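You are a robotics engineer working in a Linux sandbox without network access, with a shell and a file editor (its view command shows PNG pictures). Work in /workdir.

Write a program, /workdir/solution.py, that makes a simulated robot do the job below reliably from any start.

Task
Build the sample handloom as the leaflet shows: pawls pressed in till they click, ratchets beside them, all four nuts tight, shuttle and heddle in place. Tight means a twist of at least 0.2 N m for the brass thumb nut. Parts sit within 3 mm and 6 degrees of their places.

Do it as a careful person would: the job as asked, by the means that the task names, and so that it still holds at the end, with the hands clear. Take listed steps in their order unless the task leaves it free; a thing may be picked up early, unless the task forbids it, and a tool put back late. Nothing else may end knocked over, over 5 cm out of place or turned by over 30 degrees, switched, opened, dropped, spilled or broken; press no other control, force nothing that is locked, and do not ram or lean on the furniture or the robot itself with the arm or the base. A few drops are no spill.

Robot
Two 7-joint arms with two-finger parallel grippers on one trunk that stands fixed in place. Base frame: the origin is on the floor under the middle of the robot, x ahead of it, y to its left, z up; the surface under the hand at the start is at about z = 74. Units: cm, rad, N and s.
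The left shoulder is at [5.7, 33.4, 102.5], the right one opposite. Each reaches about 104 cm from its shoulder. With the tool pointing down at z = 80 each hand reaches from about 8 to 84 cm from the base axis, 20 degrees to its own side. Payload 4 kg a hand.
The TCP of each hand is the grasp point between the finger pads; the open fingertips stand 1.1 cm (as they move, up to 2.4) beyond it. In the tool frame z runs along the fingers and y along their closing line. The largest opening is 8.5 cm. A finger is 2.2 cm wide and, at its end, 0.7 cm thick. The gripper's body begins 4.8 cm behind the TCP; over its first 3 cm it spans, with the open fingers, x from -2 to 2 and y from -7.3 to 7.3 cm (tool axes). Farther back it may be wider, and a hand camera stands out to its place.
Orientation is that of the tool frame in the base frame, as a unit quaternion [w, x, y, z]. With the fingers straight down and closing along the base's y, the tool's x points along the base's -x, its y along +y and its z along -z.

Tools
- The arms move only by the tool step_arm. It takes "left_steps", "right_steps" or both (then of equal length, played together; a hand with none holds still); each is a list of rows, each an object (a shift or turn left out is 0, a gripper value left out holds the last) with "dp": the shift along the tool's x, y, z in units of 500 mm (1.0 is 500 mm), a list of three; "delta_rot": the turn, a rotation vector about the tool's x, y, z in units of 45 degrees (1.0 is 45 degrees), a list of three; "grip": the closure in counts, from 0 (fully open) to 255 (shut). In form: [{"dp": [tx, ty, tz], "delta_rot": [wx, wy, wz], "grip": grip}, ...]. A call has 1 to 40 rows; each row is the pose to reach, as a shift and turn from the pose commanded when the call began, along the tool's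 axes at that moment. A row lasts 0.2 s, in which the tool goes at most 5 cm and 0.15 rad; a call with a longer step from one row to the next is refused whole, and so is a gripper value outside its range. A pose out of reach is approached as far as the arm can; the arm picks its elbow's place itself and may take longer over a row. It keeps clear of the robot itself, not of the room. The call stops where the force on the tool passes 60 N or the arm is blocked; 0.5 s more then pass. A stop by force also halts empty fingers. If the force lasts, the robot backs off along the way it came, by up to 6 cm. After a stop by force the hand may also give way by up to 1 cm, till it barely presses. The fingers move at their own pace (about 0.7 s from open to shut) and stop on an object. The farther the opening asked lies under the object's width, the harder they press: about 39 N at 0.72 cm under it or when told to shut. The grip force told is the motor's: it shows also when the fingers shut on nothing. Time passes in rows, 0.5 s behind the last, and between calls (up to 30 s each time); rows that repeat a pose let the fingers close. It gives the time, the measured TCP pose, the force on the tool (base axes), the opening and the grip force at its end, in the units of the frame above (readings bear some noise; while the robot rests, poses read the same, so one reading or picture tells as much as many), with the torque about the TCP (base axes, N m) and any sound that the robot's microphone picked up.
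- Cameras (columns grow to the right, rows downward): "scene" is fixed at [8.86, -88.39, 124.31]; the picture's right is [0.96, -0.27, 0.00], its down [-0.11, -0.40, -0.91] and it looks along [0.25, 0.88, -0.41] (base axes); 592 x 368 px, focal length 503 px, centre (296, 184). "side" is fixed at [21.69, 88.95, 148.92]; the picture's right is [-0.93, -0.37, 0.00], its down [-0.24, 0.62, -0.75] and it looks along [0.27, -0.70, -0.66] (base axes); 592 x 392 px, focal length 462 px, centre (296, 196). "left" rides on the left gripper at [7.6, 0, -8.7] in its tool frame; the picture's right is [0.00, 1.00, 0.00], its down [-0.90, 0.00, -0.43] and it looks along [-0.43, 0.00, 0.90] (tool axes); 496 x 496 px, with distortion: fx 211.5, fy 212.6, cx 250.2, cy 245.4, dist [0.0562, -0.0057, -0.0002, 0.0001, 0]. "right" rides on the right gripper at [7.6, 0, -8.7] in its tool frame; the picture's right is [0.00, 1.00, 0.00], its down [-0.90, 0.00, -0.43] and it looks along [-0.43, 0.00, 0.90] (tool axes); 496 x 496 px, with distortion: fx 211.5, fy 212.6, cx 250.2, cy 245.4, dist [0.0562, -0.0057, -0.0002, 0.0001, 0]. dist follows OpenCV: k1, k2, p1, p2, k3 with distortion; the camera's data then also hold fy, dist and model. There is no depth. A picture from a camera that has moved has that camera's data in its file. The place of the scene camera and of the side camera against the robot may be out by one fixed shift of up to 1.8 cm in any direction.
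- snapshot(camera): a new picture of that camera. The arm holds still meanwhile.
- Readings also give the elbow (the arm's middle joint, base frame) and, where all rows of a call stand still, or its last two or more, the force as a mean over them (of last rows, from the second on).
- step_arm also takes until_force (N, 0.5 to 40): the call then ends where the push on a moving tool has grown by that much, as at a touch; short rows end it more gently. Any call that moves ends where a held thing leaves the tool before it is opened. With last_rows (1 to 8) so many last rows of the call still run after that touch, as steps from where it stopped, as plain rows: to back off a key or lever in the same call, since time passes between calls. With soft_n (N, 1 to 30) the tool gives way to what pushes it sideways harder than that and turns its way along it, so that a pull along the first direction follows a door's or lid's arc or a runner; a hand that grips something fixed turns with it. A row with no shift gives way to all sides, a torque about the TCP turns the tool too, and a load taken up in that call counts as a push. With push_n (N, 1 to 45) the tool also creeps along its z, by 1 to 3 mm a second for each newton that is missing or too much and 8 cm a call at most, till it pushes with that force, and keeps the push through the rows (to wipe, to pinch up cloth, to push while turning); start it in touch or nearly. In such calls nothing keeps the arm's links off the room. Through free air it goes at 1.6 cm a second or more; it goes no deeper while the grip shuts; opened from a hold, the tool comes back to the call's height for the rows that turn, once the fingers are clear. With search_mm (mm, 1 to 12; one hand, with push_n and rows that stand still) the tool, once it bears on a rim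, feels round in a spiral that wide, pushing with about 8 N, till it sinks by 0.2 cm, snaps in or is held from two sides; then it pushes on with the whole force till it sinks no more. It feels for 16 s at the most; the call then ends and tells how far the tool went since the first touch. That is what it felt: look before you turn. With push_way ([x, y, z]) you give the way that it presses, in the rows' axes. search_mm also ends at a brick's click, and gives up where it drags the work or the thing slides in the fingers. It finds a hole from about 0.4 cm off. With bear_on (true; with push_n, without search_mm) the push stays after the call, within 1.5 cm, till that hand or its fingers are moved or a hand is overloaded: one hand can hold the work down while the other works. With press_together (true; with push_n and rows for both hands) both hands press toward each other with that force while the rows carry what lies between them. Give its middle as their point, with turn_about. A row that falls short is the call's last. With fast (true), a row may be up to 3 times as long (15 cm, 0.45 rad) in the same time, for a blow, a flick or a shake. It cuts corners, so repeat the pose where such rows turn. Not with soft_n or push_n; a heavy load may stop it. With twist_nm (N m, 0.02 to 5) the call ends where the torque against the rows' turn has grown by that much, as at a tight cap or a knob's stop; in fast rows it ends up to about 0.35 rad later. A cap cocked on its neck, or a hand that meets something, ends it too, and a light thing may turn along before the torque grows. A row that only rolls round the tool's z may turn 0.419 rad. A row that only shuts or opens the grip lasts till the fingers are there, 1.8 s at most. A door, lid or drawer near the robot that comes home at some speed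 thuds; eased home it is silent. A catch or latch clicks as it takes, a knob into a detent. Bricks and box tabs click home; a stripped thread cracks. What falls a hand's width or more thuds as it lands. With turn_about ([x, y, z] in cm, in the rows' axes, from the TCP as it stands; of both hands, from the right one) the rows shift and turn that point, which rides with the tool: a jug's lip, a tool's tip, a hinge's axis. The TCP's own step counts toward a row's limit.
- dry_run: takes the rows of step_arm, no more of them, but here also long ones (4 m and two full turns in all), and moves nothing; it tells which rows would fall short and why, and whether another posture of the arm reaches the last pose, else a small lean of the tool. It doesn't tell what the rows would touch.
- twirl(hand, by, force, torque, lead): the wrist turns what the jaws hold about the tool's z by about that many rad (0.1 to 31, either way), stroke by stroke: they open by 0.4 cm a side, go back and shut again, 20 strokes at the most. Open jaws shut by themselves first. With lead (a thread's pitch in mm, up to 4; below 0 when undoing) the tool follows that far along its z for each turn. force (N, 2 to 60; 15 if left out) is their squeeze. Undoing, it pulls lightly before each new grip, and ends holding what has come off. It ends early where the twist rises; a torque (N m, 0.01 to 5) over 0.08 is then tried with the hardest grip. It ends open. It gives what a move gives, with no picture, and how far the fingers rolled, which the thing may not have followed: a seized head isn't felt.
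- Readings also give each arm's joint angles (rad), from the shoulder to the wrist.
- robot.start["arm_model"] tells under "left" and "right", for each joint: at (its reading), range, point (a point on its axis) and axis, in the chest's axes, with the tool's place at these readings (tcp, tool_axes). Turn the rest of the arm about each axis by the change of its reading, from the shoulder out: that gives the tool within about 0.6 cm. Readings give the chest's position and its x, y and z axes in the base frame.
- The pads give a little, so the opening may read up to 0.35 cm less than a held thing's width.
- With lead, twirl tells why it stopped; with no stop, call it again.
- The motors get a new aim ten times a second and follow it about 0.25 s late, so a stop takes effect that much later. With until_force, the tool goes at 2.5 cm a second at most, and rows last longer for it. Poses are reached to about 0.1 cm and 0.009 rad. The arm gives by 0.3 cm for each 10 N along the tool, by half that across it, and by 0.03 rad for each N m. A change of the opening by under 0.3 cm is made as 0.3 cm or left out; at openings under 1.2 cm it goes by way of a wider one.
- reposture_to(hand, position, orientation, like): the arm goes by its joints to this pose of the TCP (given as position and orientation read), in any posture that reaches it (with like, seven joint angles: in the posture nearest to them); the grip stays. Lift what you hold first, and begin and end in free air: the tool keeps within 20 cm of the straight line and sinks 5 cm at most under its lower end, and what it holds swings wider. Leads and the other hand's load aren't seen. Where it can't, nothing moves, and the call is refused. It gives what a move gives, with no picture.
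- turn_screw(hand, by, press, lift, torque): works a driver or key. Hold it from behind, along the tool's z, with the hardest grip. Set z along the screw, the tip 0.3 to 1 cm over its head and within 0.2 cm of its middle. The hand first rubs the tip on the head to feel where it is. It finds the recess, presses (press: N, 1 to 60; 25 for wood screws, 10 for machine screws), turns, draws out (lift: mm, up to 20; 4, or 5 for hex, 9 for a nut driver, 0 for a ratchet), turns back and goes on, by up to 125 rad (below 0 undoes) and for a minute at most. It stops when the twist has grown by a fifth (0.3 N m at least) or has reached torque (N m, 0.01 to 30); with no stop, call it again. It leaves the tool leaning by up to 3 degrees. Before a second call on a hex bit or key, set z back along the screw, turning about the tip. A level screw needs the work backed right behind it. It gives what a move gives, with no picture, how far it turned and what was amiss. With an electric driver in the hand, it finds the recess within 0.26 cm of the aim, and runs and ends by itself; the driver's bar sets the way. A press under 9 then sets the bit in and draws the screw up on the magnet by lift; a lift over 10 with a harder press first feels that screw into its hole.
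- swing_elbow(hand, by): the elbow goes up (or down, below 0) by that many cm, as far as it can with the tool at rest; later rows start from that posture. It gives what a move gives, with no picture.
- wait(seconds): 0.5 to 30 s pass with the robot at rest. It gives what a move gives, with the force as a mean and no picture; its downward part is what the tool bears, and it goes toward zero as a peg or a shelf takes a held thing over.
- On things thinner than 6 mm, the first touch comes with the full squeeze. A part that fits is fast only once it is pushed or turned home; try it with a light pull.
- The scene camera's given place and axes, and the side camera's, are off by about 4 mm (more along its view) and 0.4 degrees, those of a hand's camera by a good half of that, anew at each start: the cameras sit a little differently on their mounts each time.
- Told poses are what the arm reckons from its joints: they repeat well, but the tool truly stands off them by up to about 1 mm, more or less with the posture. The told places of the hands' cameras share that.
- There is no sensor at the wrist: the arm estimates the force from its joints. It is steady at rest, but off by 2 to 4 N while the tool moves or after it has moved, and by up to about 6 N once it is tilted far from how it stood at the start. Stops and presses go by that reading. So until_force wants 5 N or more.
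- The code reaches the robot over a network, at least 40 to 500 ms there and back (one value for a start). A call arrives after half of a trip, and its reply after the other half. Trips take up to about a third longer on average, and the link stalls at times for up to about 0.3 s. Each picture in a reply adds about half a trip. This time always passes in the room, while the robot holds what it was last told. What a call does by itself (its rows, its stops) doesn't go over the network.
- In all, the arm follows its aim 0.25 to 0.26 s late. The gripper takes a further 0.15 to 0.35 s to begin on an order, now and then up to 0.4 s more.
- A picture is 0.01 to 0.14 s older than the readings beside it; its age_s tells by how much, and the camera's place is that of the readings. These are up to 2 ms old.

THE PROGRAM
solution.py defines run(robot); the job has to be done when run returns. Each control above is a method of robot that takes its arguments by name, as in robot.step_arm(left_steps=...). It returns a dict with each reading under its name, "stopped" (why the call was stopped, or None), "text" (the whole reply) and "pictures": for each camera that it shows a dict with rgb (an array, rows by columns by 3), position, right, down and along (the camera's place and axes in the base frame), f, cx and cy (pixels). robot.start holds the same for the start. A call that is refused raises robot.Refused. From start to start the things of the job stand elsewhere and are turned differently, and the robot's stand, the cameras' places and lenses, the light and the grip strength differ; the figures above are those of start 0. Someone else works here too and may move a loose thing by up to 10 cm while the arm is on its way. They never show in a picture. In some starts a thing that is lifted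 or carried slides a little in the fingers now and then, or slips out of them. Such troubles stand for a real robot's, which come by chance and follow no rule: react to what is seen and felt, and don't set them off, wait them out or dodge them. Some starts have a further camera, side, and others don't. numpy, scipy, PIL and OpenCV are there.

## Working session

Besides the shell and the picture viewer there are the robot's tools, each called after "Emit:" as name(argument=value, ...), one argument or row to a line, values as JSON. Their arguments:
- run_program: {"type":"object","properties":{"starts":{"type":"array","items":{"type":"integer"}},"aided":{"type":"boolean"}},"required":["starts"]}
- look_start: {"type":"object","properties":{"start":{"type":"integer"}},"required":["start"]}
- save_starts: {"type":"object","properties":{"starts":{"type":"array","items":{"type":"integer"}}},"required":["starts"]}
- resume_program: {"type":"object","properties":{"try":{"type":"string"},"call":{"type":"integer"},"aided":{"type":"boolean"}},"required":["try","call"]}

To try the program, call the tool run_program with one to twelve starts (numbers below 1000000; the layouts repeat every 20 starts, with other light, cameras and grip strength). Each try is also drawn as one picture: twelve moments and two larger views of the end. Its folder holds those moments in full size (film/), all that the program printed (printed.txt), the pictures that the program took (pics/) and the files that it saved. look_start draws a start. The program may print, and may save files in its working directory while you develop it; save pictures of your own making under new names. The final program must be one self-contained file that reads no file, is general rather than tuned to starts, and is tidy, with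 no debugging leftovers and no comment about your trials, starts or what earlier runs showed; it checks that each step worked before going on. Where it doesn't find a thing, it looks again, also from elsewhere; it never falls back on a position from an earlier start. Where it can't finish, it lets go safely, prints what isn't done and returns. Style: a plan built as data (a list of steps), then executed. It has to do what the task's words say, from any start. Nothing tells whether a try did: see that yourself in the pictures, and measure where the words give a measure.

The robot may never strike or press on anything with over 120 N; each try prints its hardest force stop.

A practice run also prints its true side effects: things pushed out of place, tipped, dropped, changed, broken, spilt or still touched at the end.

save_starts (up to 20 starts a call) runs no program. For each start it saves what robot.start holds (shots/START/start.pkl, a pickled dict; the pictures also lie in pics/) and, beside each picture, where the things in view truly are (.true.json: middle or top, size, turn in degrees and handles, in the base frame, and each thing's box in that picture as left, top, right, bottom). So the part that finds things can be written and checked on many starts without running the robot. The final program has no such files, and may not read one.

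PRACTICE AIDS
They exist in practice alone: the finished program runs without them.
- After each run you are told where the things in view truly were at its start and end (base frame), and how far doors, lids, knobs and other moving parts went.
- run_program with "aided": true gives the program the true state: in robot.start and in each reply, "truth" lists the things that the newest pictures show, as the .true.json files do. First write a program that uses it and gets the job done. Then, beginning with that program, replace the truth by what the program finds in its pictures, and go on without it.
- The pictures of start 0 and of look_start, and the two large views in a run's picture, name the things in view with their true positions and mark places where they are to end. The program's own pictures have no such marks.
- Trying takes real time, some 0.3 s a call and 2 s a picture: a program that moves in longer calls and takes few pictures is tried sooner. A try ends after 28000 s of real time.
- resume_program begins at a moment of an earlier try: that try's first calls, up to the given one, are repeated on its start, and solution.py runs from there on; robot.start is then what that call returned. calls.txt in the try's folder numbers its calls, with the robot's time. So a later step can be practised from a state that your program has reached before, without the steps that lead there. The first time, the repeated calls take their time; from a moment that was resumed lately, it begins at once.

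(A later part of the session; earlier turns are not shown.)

View /workdir/v/a.png

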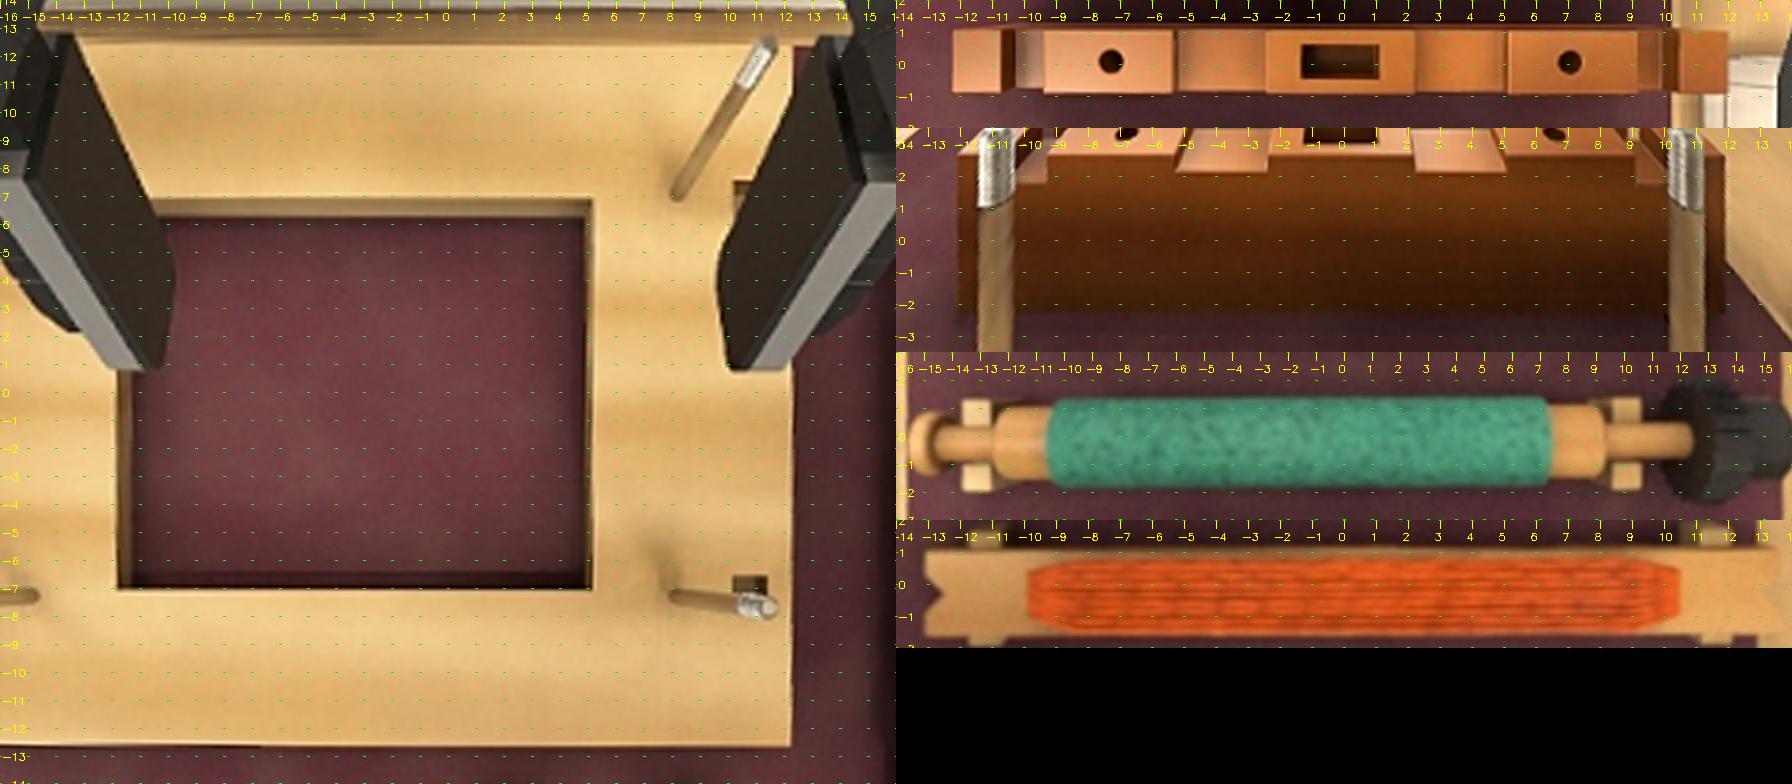

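View /workdir/v/b.png

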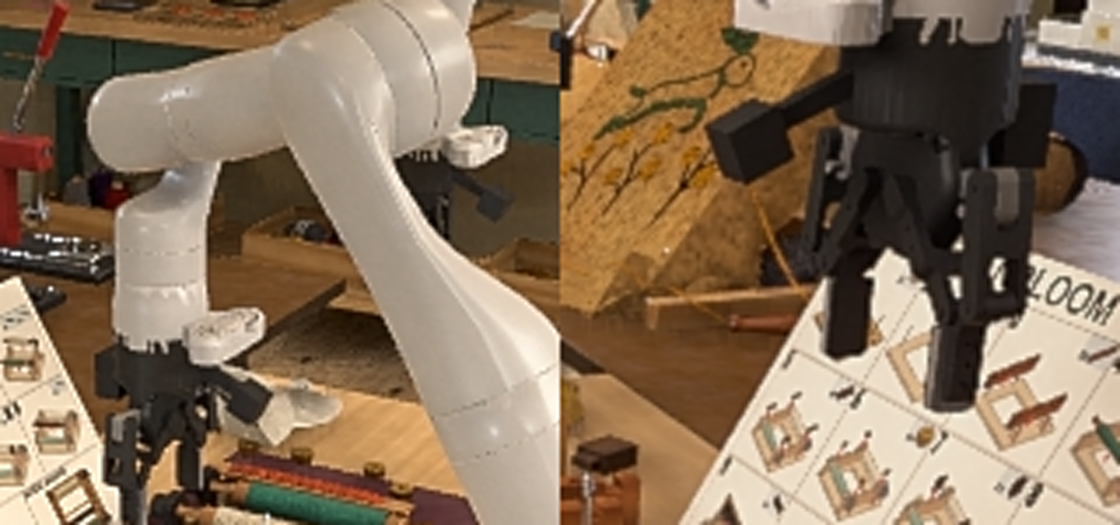

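```bash
cd /workdir; mkdir -p src; cat > src/a_geom.py <<'E'
"""Builds the sample handloom from its kit with two arms and their hand cameras.

Lengths are in cm, angles in degrees unless named otherwise; a pose is a 4 x 4 matrix.
"""
import itertools
from dataclasses import dataclass, field

import cv2
import numpy as np
from scipy import ndimage
from scipy.spatial.transform import Rotation

# ---------------------------------------------------------------- poses and solids

X, Y, Z = np.eye(3)
norm = np.linalg.norm
inv = np.linalg.inv


def unit(v):
    return v / np.maximum(norm(v, axis=-1, keepdims=True), 1e-9)


def shift(*xyz):
    T = np.eye(4)
    T[:3, 3] = np.ravel(xyz)
    return T


def spin(rotvec):
    T = np.eye(4)
    T[:3, :3] = cv2.Rodrigues(np.asarray(rotvec, float))[0]
    return T


def turn(axis, degrees):
    return spin(np.radians(degrees) * np.asarray(axis, float))


def frame(origin, y, z):
    """The pose with this origin and z axis whose y axis is nearest to y."""
    T = shift(origin)
    z = unit(np.asarray(z, float))
    x = unit(np.cross(y, z))
    T[:3, :3] = np.column_stack([x, np.cross(z, x), z])
    return T


def apply(T, points):
    return np.asarray(points) @ T[:3, :3].T + T[:3, 3]


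def rotvec_between(A, B):
    """The turn from A to B about A's axes, in rad."""
    return Rotation.from_matrix(A[:3, :3].T @ B[:3, :3]).as_rotvec()


def gap(A, B):
    """Distance and angle between two poses."""
    return norm(A[:3, 3] - B[:3, 3]), np.degrees(norm(rotvec_between(A, B)))


def blend(A, B, share):
    T = A @ spin(share * rotvec_between(A, B))
    T[:3, 3] = A[:3, 3] + share * (B[:3, 3] - A[:3, 3])
    return T


def nudged(T, twist):
    """T turned about its own origin (rad) and shifted, both along the room's axes."""
    out = spin(twist[:3]) @ T
    out[:3, 3] = T[:3, 3] + twist[3:]
    return out


def at_height(T, z):
    return shift(0, 0, z - T[2, 3]) @ T


def tilt_of(axis):
    return np.degrees(np.arccos(np.clip(axis[2], -1, 1)))


class Solids:
    """A union of boxes and of rods (cylinders along their own z)."""

    def __init__(self, poses=(), halves=(), is_rod=()):
        self.poses = np.asarray(poses, float).reshape(-1, 4, 4)
        self.halves = np.asarray(halves, float).reshape(-1, 3)
        self.is_rod = np.asarray(is_rod, bool)

    def __len__(self):
        return len(self.halves)

    def __add__(self, other):
        return Solids(np.concatenate([self.poses, other.poses]), np.concatenate([self.halves, other.halves]),
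                      np.concatenate([self.is_rod, other.is_rod]))

    def __getitem__(self, keep):
        return Solids(self.poses[keep], self.halves[keep], self.is_rod[keep])

    def moved(self, T):
        return Solids(T @ self.poses, self.halves, self.is_rod)

    def local(self, points):
        return (points[None] - self.poses[:, None, :3, 3]) @ self.poses[:, :3, :3]

    def distances(self, points):
        """Signed distance from each solid (rows) to each point (columns)."""
        p = np.abs(self.local(np.atleast_2d(points)))
        q = p - self.halves[:, None]
        rod = self.is_rod
        q[rod, :, 0] = np.hypot(p[rod, :, 0], p[rod, :, 1]) - self.halves[rod, :1]
        q[rod, :, 1] = -1e3
        return np.sqrt((np.maximum(q, 0) ** 2).sum(2)) + np.minimum(q.max(2), 0)

    def distance(self, points):
        return self.distances(points).min(0, initial=1e3)

    def near(self, point, radius):
        return self[self.distances(point)[:, 0] < radius]

    def hides(self, points, eye, slack=0.03):
        """Which points a solid hides from the eye."""
        o = self.local(points)
        d = self.local(eye[None]) - o
        d[np.abs(d) < 1e-9] = 1e-9
        half = self.halves[:, None] - slack
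        a, b = (-half - o) / d, (half - o) / d
        enter, leave = np.minimum(a, b).max(2), np.maximum(a, b).min(2)
        rod = self.is_rod
        o, d = o[rod, :, :2], d[rod, :, :2]
        dd = (d * d).sum(2)
        mid = -(o * d).sum(2) / dd
        chord = mid ** 2 - ((o * o).sum(2) - half[rod, :, 0] ** 2) / dd
        chord = np.sign(chord) * np.sqrt(np.abs(chord))
        enter[rod], leave[rod] = np.maximum(enter[rod], mid - chord), np.minimum(leave[rod], mid + chord)
        return (np.maximum(enter, 0) < np.minimum(leave, 1)).any(0)

    def skin(self, step):
        """Points on the outside, about a step apart."""
        out = []
        for T, half, rod in zip(self.poses, self.halves, self.is_rod):
            axes = [np.linspace(-h, h, int(np.ceil(2 * h / step)) + 1) for h in half]
            p = np.stack(np.meshgrid(*axes), -1).reshape(-1, 3)
            p = p[(np.abs(p) > half - 1e-6).any(1)]
            if rod:
                p[:, :2] = unit(p[:, :2]) * np.abs(p[:, :2]).max(1, keepdims=True)
            out.append(apply(T, p))
        out = np.concatenate(out)
        return out[self.distance(out) > -0.05]


def union(items):
    return sum(items, Solids())


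def span(extent):
    return np.array([-extent, extent] if np.isscalar(extent) else sorted(extent), float)


def box(x, y, z):
    """A box from its extents, each a pair of limits or a half width."""
    limits = np.array([span(x), span(y), span(z)])
    return Solids(shift(limits.mean(1)), np.diff(limits)[:, 0] / 2, [False])


def rod(axis, extent, radius, through=(0, 0, 0)):
    low, high = span(extent)
    T = frame(np.add(through, axis * (low + high) / 2), np.roll(axis, -1), axis)
    return Solids(T, [radius, radius, (high - low) / 2], [True])


def bar(a, b, half_x, half_y):
    """A box from point a to point b, both in a plane of constant x."""
    a, b = np.array(a, float), np.array(b, float)
    return Solids(frame((a + b) / 2, np.cross(b - a, X), b - a), [half_x, half_y, norm(b - a) / 2], [False])


def circle(T, radius, step):
    angle = np.linspace(0, 2 * np.pi, max(12, int(2 * np.pi * radius / step)), endpoint=False)
    c, s, o = np.cos(angle), np.sin(angle), np.zeros_like(angle)
    return apply(T, radius * np.c_[c, s, o]), np.c_[-s, c, o] @ T[:3, :3].T


class Shape:
    """A rigid thing: its solids, the round holes in its faces, and points on its edges."""

    def __init__(self, solids, holes=(), step=0.35):
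        self.solids, self.step = solids, step
        self.skin = solids.skin(0.6)
        self.size = norm(self.skin, axis=1).max()
        found = [self._edges_of(i) for i in range(len(solids))]
        found += [circle(shift(centre), radius, 0.2) for centre, radius in holes]
        self.points, self.tangents = (np.concatenate(column) for column in zip(*found))
        self.holes = np.array([centre for centre, _ in holes]).reshape(-1, 3)

    def _edges_of(self, i):
        T, half = self.solids.poses[i], self.solids.halves[i]
        if self.solids.is_rod[i]:
            ends = [circle(T @ shift(0, 0, side * half[2]), half[0], self.step) for side in (-1, 1)]
            return [np.concatenate(column) for column in zip(*ends)]
        points, tangents = [], []
        for a, sb, sc in itertools.product(range(3), (-1, 1), (-1, 1)):
            b, c = (a + 1) % 3, (a + 2) % 3
            count = max(1, round(2 * half[a] / self.step))
            p = np.zeros((count, 3))
            p[:, a] = half[a] * ((2 * np.arange(count) + 1) / count - 1)
            p[:, b], p[:, c] = sb * half[b], sc * half[c]
            p = apply(T, p)
            filled = sum(self.solids.distance(p + 0.01 * (u * T[:3, b] + v * T[:3, c])) < 0
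                         for u, v in itertools.product((-1, 1), repeat=2))
            p = p[filled % 2 == 1]
            points.append(p)
            tangents.append(np.tile(T[:3, a], (len(p), 1)))
        return np.concatenate(points), np.concatenate(tangents)

    def outline(self, eye):
        """Edge points and their tangents that show from the eye, in the shape's frame."""
        points, tangents = [self.points], [self.tangents]
        rods = self.solids[self.solids.is_rod]
        for T, (radius, _, half), e in zip(rods.poses, rods.halves, rods.local(eye[None])[:, 0]):
            count = max(1, round(2 * half / self.step))
            z = half * ((2 * np.arange(count) + 1) / count - 1)
            spread = np.arccos(min(1, radius / max(norm(e[:2]), 1e-6)))
            for angle in np.arctan2(e[1], e[0]) + np.array([-spread, spread]):
                points.append(apply(T, np.outer(z, Z) + radius * np.array([np.cos(angle), np.sin(angle), 0])))
                tangents.append(np.tile(T[:3, 2], (count, 1)))
        points, tangents = np.concatenate(points), np.concatenate(tangents)
        shows = ~self.solids.hides(points, eye, 0.01)
        return points[shows], tangents[shows]
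E
cat > src/b_kit.py <<'E'


# ---------------------------------------------------------------- the kit and the hand

TABLE_Z, BOARD_TOP = 74.0, 0.8
STUD_X, STUD_Y, STUD_TOP = 7.2, 11.5, 9.0
SOCKET_X, SOCKET_Y = 6.95, -14.15
AXLE_X, SHUTTLE_X = 10.0, -3.8
BASE_THICK = 1.5
SIDES = (-1, 1)


def make_base():
    z = (-BASE_THICK, 0)
    socket = (SOCKET_Y - 0.63, SOCKET_Y + 0.63)
    solids = box(12.6, (8.6, 14), z) + box(12.6, (-8.6, socket[1]), z) + box(12.6, (socket[0], -15.7), z)
    solids += box(SOCKET_X - 0.63, socket, z)
    for s in SIDES:
        solids += box((7 * s, 12.6 * s), 8.6, z) + box(((SOCKET_X + 0.63) * s, 12.6 * s), socket, z)
        solids += union(rod(Z, (0, STUD_TOP), 0.3, (s * STUD_X, t * STUD_Y, 0)) for t in SIDES)
    return Shape(solids, step=0.6)


def make_cheek():
    solids = box(12.2, 1, (-2.5, 1.0))
    for s in SIDES:
        for x0, x1, top in ((1.25, 2.35, 2.5), (2.35, 5.3, 2.0), (5.3, 9.3, 2.5), (9.3, 10.7, 1.6), (10.7, 12.2, 2.5)):
            solids += box((s * x0, s * x1), 1, (1.0, top))
        solids += box(1.25, (0.55 * s, s), (1.0, 2.5))
    return Shape(solids, [((s * STUD_X, 0, 2.5), 0.38) for s in SIDES], step=0.5)


def make_beam():
    sections = (((13.5, 12.85), 1.0), ((12.85, -13.3), 0.55), (10.4, 1.3), (8.75, 1.55), ((-13.3, -14.6), 2.1), ((-14.6, -16.4), 1.5))
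    return Shape(union(rod(Y, extent, radius) for extent, radius in sections), step=0.5)


def make_bearing():
    solids = box(2.9, 1, (-0.4, 0.7)) + box((-2.9, 0.3), 1, (-0.7, -0.4)) + box((1.7, 2.9), 1, (-0.7, -0.4))
    return Shape(solids, [((-1.8, 0, 0.7 * s), 0.38) for s in SIDES])


def make_post():
    solids = box(1.15, 0.45, (-2.7, -1.3)) + box(1.8, 1, (-1.3, -0.3)) + box(1.8, (0.6, 1), (-0.3, 2.7))
    return Shape(solids + union(box((0.75 * s, 1.8 * s), (-1, 0.6), (-0.3, 2.7)) for s in SIDES))


def make_heddle():
    solids = union(box(0.6, 11.95, (3.2 * s, 4.4 * s)) + box(0.6, (10.5 * s, 11.95 * s), 3.2) for s in SIDES)
    return Shape(solids, step=0.6)


BASE, CHEEK, BEAM, BEARING, POST, HEDDLE = make_base(), make_cheek(), make_beam(), make_bearing(), make_post(), make_heddle()
PAWL = Shape(box(0.6, 0.6, 3.0))
NUT = Shape(rod(Z, 0.8, 1.3), [((0, 0, 0.8 * s), 0.33) for s in SIDES], step=0.25)
SHUTTLE = Shape(box(1.3, 13.2, 0.3), step=0.6)


def finger_tip(opening):
    """How far the fingertips stand beyond the TCP."""
    return np.sqrt(5.75 ** 2 - (opening / 2 - 0.57) ** 2) - 3.3


def fingers(opening):
    """The pads and the links that carry them, in the tool's frame."""
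    tip, pad = finger_tip(opening), opening / 2
    knuckle = np.interp(opening, (0, 4, 8.5), (-6.4, -7.3, -8.8))
    out = Solids()
    for s in SIDES:
        joint = (0, s * (pad + 2.55), tip - 5.1)
        out += box(1.1, (s * pad, s * (pad + 0.75)), (tip - 3.8, tip))
        out += bar((0, s * (pad + 0.6), tip - 3.6), joint, 1.4, 0.7)
        out += bar((0, s * (pad + 0.75), tip - 4.1), (0, s * 1.3, -7.8), 1.95, 0.6)
        out += bar(joint, (0, s * 6.1, knuckle), 1.4, 0.7)
    return out


PALM = box(3.0, 3.8, (-6.3, -9)) + box(1.4, 6.7, (-7.5, -9.5)) + rod(Z, (-8, -14), 3.8)
WRIST = (rod(Z, (-14, -34), 4.7) + box((3.5, 10.3), 1.8, (-7.8, -13)) + box((4, 7.5), 4.6, (-14, -18.5))
         + box((-6, -3.5), 2.2, (-8, -13)))
E
cat > src/c_vision.py <<'E'


# ---------------------------------------------------------------- pictures and edge fitting

class View:
    """One picture with its camera. The mount is the camera's measured error on its bracket."""

    def __init__(self, picture, mount=None, blockers=Solids()):
        self.rgb = picture["rgb"]
        self.smooth = cv2.GaussianBlur(self.rgb.astype(np.float32), (0, 0), 0.7)
        self.told = frame(picture["position"], picture["down"], picture["along"])
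        self.mount = np.eye(4) if mount is None else mount
        self.blockers = blockers
        self.focal = np.array([picture["f"], picture.get("fy", picture["f"])])
        self.centre = np.array([picture["cx"], picture["cy"]]) - 0.5
        self.k1, self.k2 = picture.get("dist", (0, 0))[:2]

    @property
    def pose(self):
        return self.told @ self.mount

    @property
    def eye(self):
        return self.pose[:3, 3]

    def project(self, points):
        T = self.pose
        c = (points - T[:3, 3]) @ T[:3, :3]
        xy = c[..., :2] / np.maximum(c[..., 2:], 0.1)
        r2 = np.minimum((xy ** 2).sum(-1, keepdims=True), 4)
        return xy * (1 + self.k1 * r2 + self.k2 * r2 ** 2) * self.focal + self.centre

    def rays(self, pixels):
        xy = seen = (np.asarray(pixels, float) - self.centre) / self.focal
        for _ in range(6):
            r2 = (xy ** 2).sum(-1, keepdims=True)
            xy = seen / (1 + self.k1 * r2 + self.k2 * r2 ** 2)
        return unit(np.concatenate([xy, np.ones_like(r2)], -1) @ self.pose[:3, :3].T)

    def on_plane(self, pixels, z):
        rays = self.rays(pixels)
        return self.eye + rays * (z - self.eye[2]) / np.minimum(rays[..., 2:], -1e-3)

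    def shows(self, points, others=Solids()):
        """Which points lie in the picture with nothing in front of them."""
        pixels = self.project(points)
        ok = ((pixels > 4) & (pixels < np.array(self.rgb.shape[1::-1]) - 5)).all(-1)
        ok[ok] = ~(self.blockers.hides(points[ok], self.eye, -0.15) | others.hides(points[ok], self.eye, 0.06))
        return ok

    def sample(self, pixels, image=None):
        image = self.smooth if image is None else image
        flat = np.float32(pixels).reshape(-1, 2)
        padded = np.concatenate([flat, np.zeros((-len(flat) % 256 + 256, 2), np.float32)]).reshape(-1, 256, 2)
        values = cv2.remap(image, padded, None, cv2.INTER_LINEAR, borderMode=cv2.BORDER_REPLICATE)
        return values.reshape(-1, *image.shape[2:])[:len(flat)].reshape(pixels.shape[:-1] + image.shape[2:])


@dataclass
class Edges:
    """A shape's edge points in one picture, and the nearest edge of the picture across each."""
    points: np.ndarray
    pixels: np.ndarray
    slopes: np.ndarray
    misses: np.ndarray
    strengths: np.ndarray


def match_edges(view, shape, T, others, reach):
    points, tangents = shape.outline(apply(inv(T), view.eye))
    points, tangents = apply(T, points), tangents @ T[:3, :3].T
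    keep = norm(np.cross(tangents, unit(points - view.eye)), axis=1) > 0.25
    keep[keep] = view.shows(points[keep], others)
    points, tangents = points[keep], tangents[keep]
    pixels = view.project(points)
    along = unit(view.project(points + 0.01 * tangents) - pixels)
    across = along[:, ::-1] * (1, -1)
    slopes = np.stack([((view.project(points + 0.01 * axis) - pixels) * across).sum(1) for axis in (X, Y, Z)], 1) * 100
    offsets = np.arange(-reach - 1.5, reach + 1.6, 0.5)
    line = pixels[:, None] + offsets[:, None] * across[:, None]
    profile = sum(view.sample(line + side * along[:, None]) for side in (-1.2, 0, 1.2)) / 3
    change = norm(profile[:, 2:] - profile[:, :-2], axis=2)
    contrast = change / (20 + profile[:, 1:-1].mean(2))
    peak = (change[:, 1:-1] >= change[:, :-2]) & (change[:, 1:-1] > change[:, 2:])
    merit = peak * np.sqrt(np.minimum(contrast[:, 1:-1], 0.3)) * np.exp(-0.5 * (offsets[2:-2] / reach * 1.3) ** 2)
    rows, best = np.arange(len(points)), merit.argmax(1) + 1
    a, b, c = (change[rows, best + k] for k in (-1, 0, 1))
    fine = np.clip(0.25 * (a - c) / np.minimum(a - 2 * b + c, -1e-6), -0.25, 0.25)
    strengths = np.clip((contrast[rows, best] - 0.025) / 0.06, 0, 1) * (merit.max(1) > 0)
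    return Edges(points, pixels, slopes, offsets[best + 1] + fine, strengths)


def trust(edges, reach):
    return edges.strengths / (1 + (edges.misses / (0.25 * reach + 0.1)) ** 2) ** 2


def leeway(turn_deg, shift_cm, T=np.eye(4)):
    """The weight that holds a fit near its first guess, from spreads about and along T's axes."""
    weights = np.zeros((6, 6))
    for at, spread in ((0, np.radians(turn_deg)), (3, shift_cm)):
        weights[at:at + 3, at:at + 3] = T[:3, :3] @ np.diag(np.ones(3) / np.square(spread)) @ T[:3, :3].T
    return weights


FREE = leeway(30, 2)
ON_LEVEL = leeway((0.05, 0.05, 20), (2, 2, 0.05))
EDGE_NOISE = 1.0


@dataclass
class Fit:
    pose: np.ndarray
    support: float
    count: int


def twist_between(A, B):
    return np.r_[A[:3, :3] @ rotvec_between(A, B), B[:3, 3] - A[:3, 3]]


def fit_pose(views, shape, guess, others=Solids(), hold=FREE, reaches=(6, 4, 3, 2, 2), start=None):
    """Moves the shape from the guess till its edges lie on those of the pictures."""
    T = guess if start is None else start
    for reach in reaches:
        normal, pull = hold.copy(), -hold @ twist_between(guess, T)
        for view in views:
            edges = match_edges(view, shape, T, others, reach)
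            rows = np.c_[np.cross(edges.points - T[:3, 3], edges.slopes), edges.slopes]
            weighted = rows.T * trust(edges, reach) / EDGE_NOISE ** 2
            normal += weighted @ rows
            pull += weighted @ edges.misses
        T = nudged(T, np.linalg.solve(normal, pull))
    return rate_pose(views, shape, T, others)


def rate_pose(views, shape, T, others=Solids()):
    """The share of the shape's edge points that lie on edges of the pictures."""
    found = [match_edges(view, shape, T, others, 2) for view in views]
    hits = np.concatenate([edges.strengths * np.exp(-0.5 * (edges.misses / 0.8) ** 2) for edges in found])
    return Fit(T, hits.sum() / (len(hits) + 3), len(hits))


def fit_mount(views, shape, T, others, height_spread):
    """Finds a hand camera's error on its bracket from pictures of one level thing. Returns its pose."""
    first, hold = T, np.zeros((12, 12))
    hold[:6, :6], hold[6:, 6:] = leeway((0.03, 0.03, 20), (3, 3, height_spread)), leeway(0.15, 0.1)
    mount = views[0].mount
    for reach in (8, 8, 6, 5, 4, 3, 2, 2, 2, 2):
        normal, pull = hold.copy(), -hold @ np.r_[twist_between(first, T), twist_between(np.eye(4), mount)]
        for view in views:
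            edges = match_edges(view, shape, T, others, reach)
            axes = view.told[:3, :3]
            rows = np.c_[np.cross(edges.points - T[:3, 3], edges.slopes), edges.slopes,
                         -np.cross(edges.points - view.eye, edges.slopes) @ axes, -edges.slopes @ axes]
            weighted = rows.T * trust(edges, reach) / EDGE_NOISE ** 2
            normal += weighted @ rows
            pull += weighted @ edges.misses
        step = np.linalg.solve(normal, pull)
        T = nudged(T, step[:6])
        mount[:] = nudged(mount, step[6:])
    return T
E
cat > dev/dbg.py <<'E'
import glob as _g, pickle, sys, os, time
for _f in sorted(_g.glob('/workdir/src/[a-y]_*.py')): exec(compile(open(_f).read(),_f,'exec'))
np.set_printoptions(precision=3,suppress=True,linewidth=170)
CAMT=frame([7.6,0,-8.7],[-0.9022,0,-0.4313],[-0.4313,0,0.9022])
def oldview(f,mount=None,opening=8.52):
    pic=pickle.load(open(f+'.pkl','rb'))['pic']; v=View(pic,mount)
    v.blockers=(fingers(opening)+PALM).moved(v.told@inv(CAMT)); v.name=f.split('/')[-1]; return v
def draw(view,items,others=Solids(),sc=3,crop=True,size=None,reach=2):
    im=cv2.resize(view.rgb[...,::-1],None,fx=sc,fy=sc,interpolation=cv2.INTER_CUBIC); allp=[]
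    for shape,T in items:
        e=match_edges(view,shape,T,others,reach); allp.append(view.project(apply(T,shape.skin)))
        for p,m,s in zip(e.pixels,e.misses,e.strengths):
            c=(0,255,0) if s*np.exp(-0.5*(m/0.8)**2)>0.5 else (255,255,0)
            cv2.circle(im,tuple(np.round(((p+0.5)*sc-0.5)*16).astype(int)),14,c,-1,cv2.LINE_AA,4)
    if crop and allp:
        a=np.concatenate(allp); lo=np.clip(a.min(0)-12,0,480);hi=np.clip(a.max(0)+12,16,496)
        im=im[int(lo[1]*sc):int(hi[1]*sc),int(lo[0]*sc):int(hi[0]*sc)]
    im=cv2.rotate(im,cv2.ROTATE_180)
    if size:
        k=size/max(im.shape[:2]); im=cv2.resize(im,None,fx=k,fy=k,interpolation=cv2.INTER_AREA if k<1 else cv2.INTER_CUBIC)
    return im
def sheet(name,ims,W=1800):
    rows=[];cur=[]
    for im in ims:
        im=im[:,:W]
        if sum(i.shape[1] for i in cur)+im.shape[1]>W: rows.append(cur);cur=[]
        cur.append(im)
    rows.append(cur);out=[]
    for r in rows:
        h=max(i.shape[0] for i in r); a=np.hstack([cv2.copyMakeBorder(i,0,h-len(i),0,0,0) for i in r]); out.append(a)
    w=max(a.shape[1] for a in out)
    cv2.imwrite('/workdir/v/'+name+'.png',np.vstack([cv2.copyMakeBorder(a,0,0,0,w-a.shape[1],0) for a in out]))
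def lines(views,shape,T,others=Solids(),reach=3,minn=8):
    "per straight model edge: how far it should move (part frame)"
    G={}
    for v in views:
        e=match_edges(v,shape,T,others,reach); P=apply(inv(T),e.points);S=e.slopes@T[:3,:3]
        for p,s,m,w in zip(P,S,e.misses,e.strengths):
            a=np.argmin(abs(s)); 
            if abs(s[a])>0.02*norm(s) or w<0.5: continue
            k=('xyz'[a],)+tuple(np.round(np.delete(p,a),2)+0.0); G.setdefault(k,[]).append((*np.delete(s,a),m))
    for k in sorted(G):
        A=np.array(G[k])
        if len(A)<minn: continue
        w=np.ones(len(A))
        for _ in range(10):
            N=(A[:,:2].T*w)@A[:,:2]+np.eye(2)*20;x=np.linalg.solve(N,(A[:,:2].T*w)@A[:,2]);r=A[:,2]-A[:,:2]@x;w=1/(1+(r/0.5)**2)
        print(k[0],np.array(k[1:]),'->',(np.array(k[1:])+x).round(2),'n',len(A),'sd',np.sqrt(np.diag(inv(N))).round(2),'r %.2f'%np.median(abs(r)))
def ypr(T): return np.r_[T[:3,3],Rotation.from_matrix(T[:3,:3]).as_euler('ZYX',degrees=True)].round(2)
E
cat > dev/m1.py <<'E'
from dbg import *
for h,ids in (('l',range(0,12)),('r',range(26,34))):
    m=np.eye(4);V=[oldview(f'runs/005_start7/{h}{i:02d}',m) for i in ids]
    t=time.time();T=fit_mount(V,BASE,shift(44.5,2.4,76.3),Solids(),0.5); print(ypr(T),ypr(m),time.time()-t,rate_pose(V,BASE,T).support)
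    if h=='l':
        lines(V,BASE,T,reach=5);sheet('a',[draw(V[i],[(BASE,T)],sc=2) for i in (0,6)])
    pickle.dump((m,T),open(f'dev/m7{h}.pkl','wb'))
E
python3 dev/m1.py
```

```text
[44.44  2.4  76.49  0.02  0.   -0.02] [-0.04 -0.02 -0.24 -0.11  0.01 -0.01] 0.43219804763793945 0.7048010724959922
x [-15.7   0. ] -> [-15.67   0.04] n 379 sd [0.01 0.02] r 0.10
x [-14.78  -1.5 ] -> [-14.79  -1.54] n 10 sd [0.05 0.17] r 0.50
x [-14.78   0.  ] -> [-14.79   0.04] n 34 sd [0.03 0.05] r 0.19
x [-13.52  -1.5 ] -> [-13.4   -1.48] n 8 sd [0.04 0.22] r 0.26
x [-13.52   0.  ] -> [-13.51   0.07] n 37 sd [0.03 0.05] r 0.17
x [-11.8   0. ] -> [-11.82   0.06] n 9 sd [0.04 0.2 ] r 0.25
x [-11.8   9. ] -> [-11.85   8.81] n 10 sd [0.05 0.08] r 1.11
x [-11.2   0. ] -> [-11.26   0.06] n 18 sd [0.05 0.07] r 0.10
x [-11.2   9. ] -> [-11.07   9.01] n 9 sd [0.04 0.08] r 0.64
x [-8.6 -1.5] -> [-8.6  -1.43] n 178 sd [0.03 0.04] r 0.13
x [-8.6  0. ] -> [-8.53  0.05] n 277 sd [0.01 0.02] r 0.13
x [ 8.6 -1.5] -> [ 8.52 -1.37] n 201 sd [0.02 0.03] r 0.18
x [8.6 0. ] -> [8.48 0.04] n 239 sd [0.01 0.02] r 0.16
x [11.2  0. ] -> [11.22  0.04] n 15 sd [0.04 0.08] r 0.04
x [11.2  9. ] -> [11.2   9.02] n 10 sd [0.05 0.09] r 0.95
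x [14.  0.] -> [13.9  -0.64] n 155 sd [0.01 0.02] r 0.34
y [-12.6  -1.5] -> [-12.55  -1.39] n 190 sd [0.01 0.04] r 0.21
y [-12.6   0. ] -> [-12.57   0.05] n 547 sd [0.   0.01] r 0.14
y [-7.58  0.  ] -> [-7.74  0.05] n 14 sd [0.04 0.09] r 0.08
y [-7.5  0. ] -> [-7.53  0.07] n 17 sd [0.03 0.09] r 0.13
y [-7.  -1.5] -> [-7.09 -0.84] n 168 sd [0.01 0.15] r 0.43
y [-7.  0.] -> [-7.04  0.01] n 340 sd [0.01 0.02] r 0.15
y [-6.9  0. ] -> [-6.95  0.01] n 11 sd [0.03 0.2 ] r 0.05
y [-6.32 -1.5 ] -> [-6.3  -1.44] n 8 sd [0.1  0.19] r 1.38
y [-6.32  0.  ] -> [-6.46  0.01] n 19 sd [0.03 0.09] r 0.11
y [6.32 0.  ] -> [6.39 0.03] n 18 sd [0.08 0.11] r 0.15
y [6.9 0. ] -> [6.91 0.04] n 18 sd [0.08 0.12] r 0.14
y [6.9 9. ] -> [6.82 8.89] n 9 sd [0.12 0.11] r 1.49
y [ 7.  -1.5] -> [ 7.   -1.37] n 309 sd [0.03 0.04] r 0.14
y [7. 0.] -> [7.   0.02] n 286 sd [0.03 0.04] r 0.14
y [7.58 0.  ] -> [7.67 0.01] n 17 sd [0.09 0.12] r 0.13
y [12.6  0. ] -> [12.48  0.04] n 435 sd [0.03 0.03] r 0.15
z [ -7.5  -11.46] -> [ -7.51 -11.46] n 30 sd [0.04 0.22] r 0.13
z [-7.5  11.46] -> [-7.54 11.45] n 15 sd [0.05 0.22] r 0.20
z [-7.5  11.48] -> [-7.53 11.48] n 14 sd [0.04 0.22] r 0.13
z [ -7.49 -11.44] -> [ -7.5  -11.44] n 14 sd [0.06 0.22] r 0.15
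z [ -7.47 -11.63] -> [ -7.52 -11.65] n 9 sd [0.1 0.2] r 0.08
z [-7.46 11.64] -> [-7.47 11.65] n 15 sd [0.11 0.2 ] r 0.16
z [-7.46 11.65] -> [-7.48 11.66] n 16 sd [0.11 0.19] r 0.06
z [-7.44 11.68] -> [-7.47 11.7 ] n 14 sd [0.13 0.18] r 0.10
z [ -7.41 -11.71] -> [ -7.45 -11.75] n 23 sd [0.16 0.16] r 0.10
z [-7.39 11.73] -> [-7.4  11.74] n 15 sd [0.17 0.14] r 0.26
z [ -7.33 -11.77] -> [ -7.36 -11.83] n 10 sd [0.2 0.1] r 0.06
z [-7.32 11.77] -> [-7.33 11.78] n 14 sd [0.2  0.09] r 0.09
z [ -7.3  -11.22] -> [ -7.3  -11.21] n 14 sd [0.21 0.08] r 0.08
z [ -7.12 -11.79] -> [ -7.12 -11.79] n 14 sd [0.22 0.06] r 0.05
z [-7.1  11.22] -> [-7.1  11.22] n 14 sd [0.21 0.08] r 0.06
z [ -7.08 -11.22] -> [ -7.1  -11.28] n 10 sd [0.21 0.09] r 0.05
z [-7.01 11.26] -> [-7.03 11.28] n 14 sd [0.18 0.14] r 0.13
z [ -7.   -11.28] -> [ -7.05 -11.33] n 15 sd [0.17 0.15] r 0.15
z [-6.97 11.3 ] -> [-7.   11.32] n 15 sd [0.15 0.17] r 0.17
z [-6.94 11.35] -> [-6.95 11.36] n 16 sd [0.12 0.19] r 0.09
z [ -6.93 -11.36] -> [ -6.98 -11.38] n 10 sd [0.1 0.2] r 0.20
z [-6.93 11.37] -> [-6.96 11.39] n 14 sd [0.1 0.2] r 0.11
z [ -6.91 -11.41] -> [ -6.97 -11.43] n 8 sd [0.08 0.21] r 0.05
z [ -6.9  -11.55] -> [ -6.91 -11.55] n 14 sd [0.05 0.22] r 0.22
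z [ -6.9  -11.53] -> [ -6.9  -11.53] n 15 sd [0.06 0.22] r 0.46
z [ -6.9  -11.52] -> [ -6.93 -11.52] n 15 sd [0.04 0.22] r 0.25
z [-6.9  11.51] -> [-6.93 11.51] n 14 sd [0.03 0.22] r 0.16
z [-6.9  11.54] -> [-7.   11.53] n 15 sd [0.05 0.22] r 0.30
z [ -6.32 -14.78] -> [ -6.33 -14.74] n 10 sd [0.08 0.07] r 0.63
z [ 6.92 11.61] -> [ 6.91 11.61] n 14 sd [0.09 0.21] r 0.08
z [  6.95 -11.67] -> [  6.91 -11.7 ] n 12 sd [0.13 0.18] r 0.18
z [ 6.97 11.69] -> [ 6.98 11.68] n 11 sd [0.15 0.18] r 0.12
z [  7.   -11.72] -> [  6.99 -11.73] n 15 sd [0.17 0.15] r 0.48
z [ 7.  -8.6] -> [ 7.13 -8.67] n 13 sd [0.1  0.09] r 0.71
z [7.  8.6] -> [7.03 8.51] n 16 sd [0.08 0.05] r 0.30
z [ 7.03 11.25] -> [ 7.03 11.25] n 14 sd [0.18 0.13] r 0.11
z [  7.04 -11.75] -> [  7.01 -11.79] n 14 sd [0.19 0.12] r 0.09
z [  7.09 -11.22] -> [  7.11 -11.27] n 14 sd [0.21 0.09] r 0.08
z [  7.1  -11.78] -> [  7.08 -11.83] n 15 sd [0.21 0.09] r 0.23
z [ 7.1  11.78] -> [ 7.1  11.79] n 15 sd [0.21 0.08] r 0.20
z [ 7.11 11.79] -> [ 7.11 11.78] n 15 sd [0.21 0.07] r 0.20
z [  7.12 -11.79] -> [  7.11 -11.83] n 14 sd [0.22 0.07] r 0.16
z [ 7.12 11.79] -> [ 7.12 11.79] n 15 sd [0.22 0.06] r 0.04
z [  7.13 -11.21] -> [  7.14 -11.23] n 15 sd [0.22 0.06] r 0.14
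z [ 7.15 11.8 ] -> [ 7.15 11.8 ] n 11 sd [0.22 0.05] r 0.10
z [  7.16 -11.2 ] -> [  7.16 -11.2 ] n 10 sd [0.22 0.05] r 0.10
z [  7.19 -11.2 ] -> [  7.19 -11.25] n 14 sd [0.22 0.04] r 0.17
z [  7.2 -11.8] -> [  7.2  -11.87] n 15 sd [0.22 0.03] r 0.08
z [  7.23 -11.8 ] -> [  7.23 -11.8 ] n 10 sd [0.22 0.05] r 0.15
z [ 7.24 11.2 ] -> [ 7.24 11.2 ] n 10 sd [0.22 0.05] r 0.15
z [  7.25 -11.8 ] -> [  7.25 -11.83] n 14 sd [0.22 0.05] r 0.13
z [ 7.26 11.21] -> [ 7.26 11.21] n 15 sd [0.22 0.05] r 0.10
z [  7.27 -11.21] -> [  7.26 -11.25] n 15 sd [0.22 0.08] r 0.58
z [ 7.28 11.21] -> [ 7.28 11.21] n 15 sd [0.22 0.06] r 0.06
z [ 7.29 11.21] -> [ 7.28 11.23] n 15 sd [0.21 0.07] r 0.09
z [  7.3  -11.78] -> [  7.31 -11.82] n 14 sd [0.21 0.08] r 0.10
z [  7.3  -11.22] -> [  7.28 -11.28] n 15 sd [0.21 0.08] r 0.30
z [  7.35 -11.24] -> [  7.32 -11.28] n 17 sd [0.19 0.11] r 0.19
z [ 7.36 11.76] -> [ 7.36 11.76] n 15 sd [0.19 0.12] r 0.09
z [  7.39 -11.27] -> [  7.35 -11.32] n 15 sd [0.17 0.15] r 0.19
z [ 7.43 11.31] -> [ 7.44 11.3 ] n 11 sd [0.15 0.18] r 0.49
z [  7.44 -11.32] -> [  7.39 -11.35] n 13 sd [0.13 0.18] r 0.19
z [ 7.48 11.39] -> [ 7.48 11.39] n 13 sd [0.09 0.21] r 0.21
z [  7.58 -14.78] -> [  7.63 -14.77] n 13 sd [0.1  0.06] r 0.46
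[44.69  2.35 76.37  0.01 -0.02 -0.01] [-0.01  0.14  0.21  0.2   0.    0.02] 0.31064867973327637 0.6980909659309416
```

View /workdir/v/a.png

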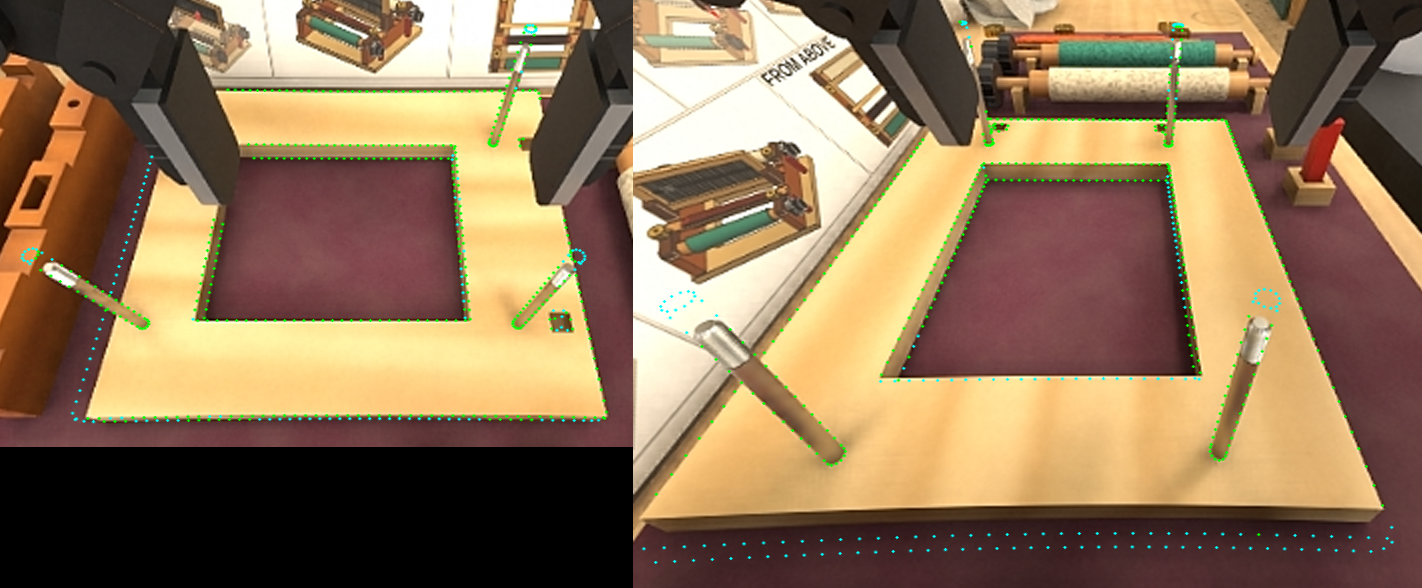

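```bash
cd /workdir; python3 - <<'E'
import re
s=open('src/b_kit.py').read()
s=s.replace("7.2, 11.5, 9.0","7.2, 11.5, 8.2").replace("6.95, -14.15","7.06, -14.15").replace("(8.6, 14)","(8.5, 13.2)").replace("8.6","8.5").replace("12.6","12.5")
open('src/b_kit.py','w').write(s)
s=open('dev/dbg.py').read()
s=s.replace("if abs(s[a])>0.02*norm(s) or w<0.5: continue","if abs(s[a])>0.02*norm(s) or w<0.5 or (shape.solids.is_rod.any() and shape.solids[shape.solids.is_rod].distance(p)[0]<0.01): continue")
s=s.replace("print(k[0],np.array(k[1:]),'->',(np.array(k[1:])+x).round(2),'n',len(A),'sd',np.sqrt(np.diag(inv(N))).round(2),'r %.2f'%np.median(abs(r)))","if (abs(x)>thr).any(): print(k[0],np.array(k[1:]),'->',(np.array(k[1:])+x).round(2),'n',len(A),'sd',np.sqrt(np.diag(inv(N))).round(2),'r %.2f'%np.median(abs(r)))").replace("minn=8)","minn=8,thr=0.05)")
open('dev/dbg.py','w').write(s)
E
cat > dev/m1.py <<'E'
from dbg import *
M={}
for h,ids in (('l',range(0,15)),('r',range(26,34))):
    m=np.eye(4);V=[oldview(f'runs/005_start7/{h}{i:02d}',m) for i in ids]
    T=fit_mount(V,BASE,shift(44.5,2.4,76.3),Solids(),0.5); print(ypr(T),ypr(m),rate_pose(V,BASE,T).support)
    print([ypr(fit_pose([v],BASE,T,hold=ON_LEVEL).pose)[:2]-T[:2,3].round(2) for v in V])
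    if h=='l': lines(V,BASE,T,reach=4,minn=14)
    M[h]=m
V=[oldview(f'runs/005_start7/l{i:02d}',M['l']) for i in list(range(12,22))+[8,10]]
W={'c1':(CHEEK,shift(44.5,20,77.3)),'c2':(CHEEK,shift(44.5,25.2,77.3)),'h':(HEDDLE,shift(44.5,30.5,79.2)@turn(Z,90)),'p1':(POST,shift(54.5,36,77.7)),'p2':(POST,shift(63.1,33.9,76.7)@turn(Z,38)),'b':(BEARING,shift(45.5,36,75.5))}
for k,(s,T) in W.items():
    oth=union(a.solids.moved(b) for j,(a,b) in W.items() if j!=k)
    if k!='h': oth+=box(0.3,11,4).moved(W['h'][1])
    f=fit_pose(V,s,T,oth,hold=leeway((0.05,0.05,5),1)); print(k,ypr(f.pose),f.support); W[k]=(s,f.pose)
    if k in('c1','h','p2','b'): lines(V,s,f.pose,oth,reach=4,minn=8,thr=0.07)
sheet('a',[draw(V[0],[W['c1']],sc=3),draw(V[5],[W['h']],sc=3),draw(V[8],[W['p1'],W['p2']],sc=4),draw(V[9],[W['p1'],W['p2'],W['b']],sc=3),draw(V[5],[W['p1'],W['p2'],W['b']],sc=4)])
pickle.dump(M,open('dev/m7.pkl','wb'))
E
python3 dev/m1.py
```

```text
[44.41  2.37 76.51 -0.01  0.    0.03] [-0.04 -0.05 -0.16 -0.1  -0.02 -0.06] 0.8486247171355924
[array([ 0.01, -0.01]), array([ 0.01, -0.01]), array([0., 0.]), array([0.  , 0.02]), array([-0.01,  0.  ]), array([-0.01,  0.  ]), array([0., 0.]), array([ 0.03, -0.01]), array([0.  , 0.01]), array([0.01, 0.04]), array([-0.01,  0.01]), array([0.  , 0.02]), array([-0.01,  0.  ]), array([ 0.01, -0.01]), array([-0.01,  0.  ])]
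x [-15.7   0. ] -> [-15.63   0.  ] n 379 sd [0.01 0.02] r 0.09
x [-13.52   0.  ] -> [-13.47   0.03] n 35 sd [0.03 0.05] r 0.16
x [-8.5 -1.5] -> [-8.56 -1.47] n 179 sd [0.03 0.04] r 0.13
y [-12.5  -1.5] -> [-12.5  -1.4] n 184 sd [0.01 0.04] r 0.16
y [-7.  -1.5] -> [-7.03 -1.43] n 193 sd [0.01 0.04] r 0.33
y [ 7.  -1.5] -> [ 7.01 -1.39] n 330 sd [0.02 0.03] r 0.09
z [7.  8.5] -> [7.06 8.52] n 19 sd [0.06 0.05] r 0.29
[44.66  2.35 76.35 -0.07 -0.02  0.04] [ 0.01  0.1   0.33  0.22 -0.04  0.02] 0.8048927145008903
[array([0.01, 0.02]), array([0., 0.]), array([ 0.  , -0.01]), array([-0.02, -0.02]), array([-0.02,  0.01]), array([ 0.01, -0.02]), array([0.02, 0.03]), array([-0.01, -0.02])]
c1 [44.41 20.07 77.38 -0.01 -0.    0.01] 0.8743138580765644
x [-0.55  1.  ] -> [-0.63  1.08] n 13 sd [0.04 0.16] r 0.25
x [0.55 1.  ] -> [0.62 1.1 ] n 13 sd [0.04 0.1 ] r 0.12
x [ 1.  -2.5] -> [ 0.95 -2.6 ] n 136 sd [0.02 0.04] r 0.33
y [-10.7   1.6] -> [-10.59   1.67] n 39 sd [0.03 0.06] r 0.31
y [-5.3  2. ] -> [-5.32  1.87] n 33 sd [0.03 0.08] r 0.37
z [-5.3  1. ] -> [-5.21  0.93] n 8 sd [0.04 0.09] r 0.32
z [ 1.25 -0.55] -> [ 1.26 -0.48] n 9 sd [0.07 0.15] r 0.51
c2 [44.41 25.26 77.39 -0.02  0.   -0.  ] 0.8570984131923786
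h [44.42 30.54 79.26 89.98  0.07  0.02] 0.5987824084823783
x [-10.5  -3.2] -> [-10.31  -3.22] n 14 sd [0.1  0.14] r 0.40
x [10.5 -3.2] -> [10.32 -3.26] n 10 sd [0.07 0.15] r 1.35
y [-0.6 -3.2] -> [-0.61 -3.1 ] n 296 sd [0.01 0.01] r 0.56
y [-0.6  3.2] -> [-0.57  2.98] n 167 sd [0.02 0.02] r 0.34
y [ 0.6 -4.4] -> [ 0.61 -4.28] n 154 sd [0.02 0.04] r 0.43
y [0.6 3.2] -> [0.6 3. ] n 128 sd [0.02 0.02] r 0.16
z [ -0.6 -10.5] -> [ -0.48 -10.38] n 54 sd [0.03 0.04] r 0.89
z [-0.6 10.5] -> [-0.43 10.31] n 52 sd [0.02 0.02] r 2.08
z [  0.6 -10.5] -> [  0.54 -10.15] n 62 sd [0.03 0.03] r 0.44
z [ 0.6 10.5] -> [ 0.46 10.24] n 21 sd [0.05 0.03] r 0.49
p1 [54.42 36.04 77.74 -0.68  0.    0.01] 0.7634137109862116
p2 [62.98 33.94 76.78 38.03  0.    0.01] 0.7888473466833091
x [-1.   2.7] -> [-1.03  2.63] n 27 sd [0.05 0.04] r 0.29
x [0.6 2.7] -> [0.53 2.7 ] n 18 sd [0.09 0.08] r 0.17
x [ 1.  -1.3] -> [ 0.99 -1.43] n 43 sd [0.06 0.07] r 0.15
x [1.  2.7] -> [1.07 2.77] n 42 sd [0.07 0.06] r 0.14
y [-1.8 -1.3] -> [-1.79 -1.39] n 22 sd [0.06 0.08] r 0.16
y [-1.8  2.7] -> [-1.71  2.68] n 30 sd [0.06 0.06] r 0.24
y [-0.75  2.7 ] -> [-0.66  2.71] n 28 sd [0.06 0.07] r 0.18
b [45.42 36.04 75.55  0.01  0.   -0.  ] 0.7683370105787627
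x [-1.  -0.7] -> [-0.89 -0.85] n 24 sd [0.04 0.18] r 0.49
x [-1.  -0.4] -> [-0.9  -0.35] n 8 sd [0.05 0.22] r 1.47
y [-2.9 -0.7] -> [-2.78 -0.65] n 26 sd [0.03 0.2 ] r 0.87
z [-2.9 -1. ] -> [-2.89 -0.85] n 12 sd [0.04 0.09] r 0.33
z [ 2.9 -1. ] -> [ 2.9  -0.91] n 8 sd [0.17 0.06] r 0.39
z [2.9 1. ] -> [2.81 0.99] n 11 sd [0.1  0.09] r 0.41
```

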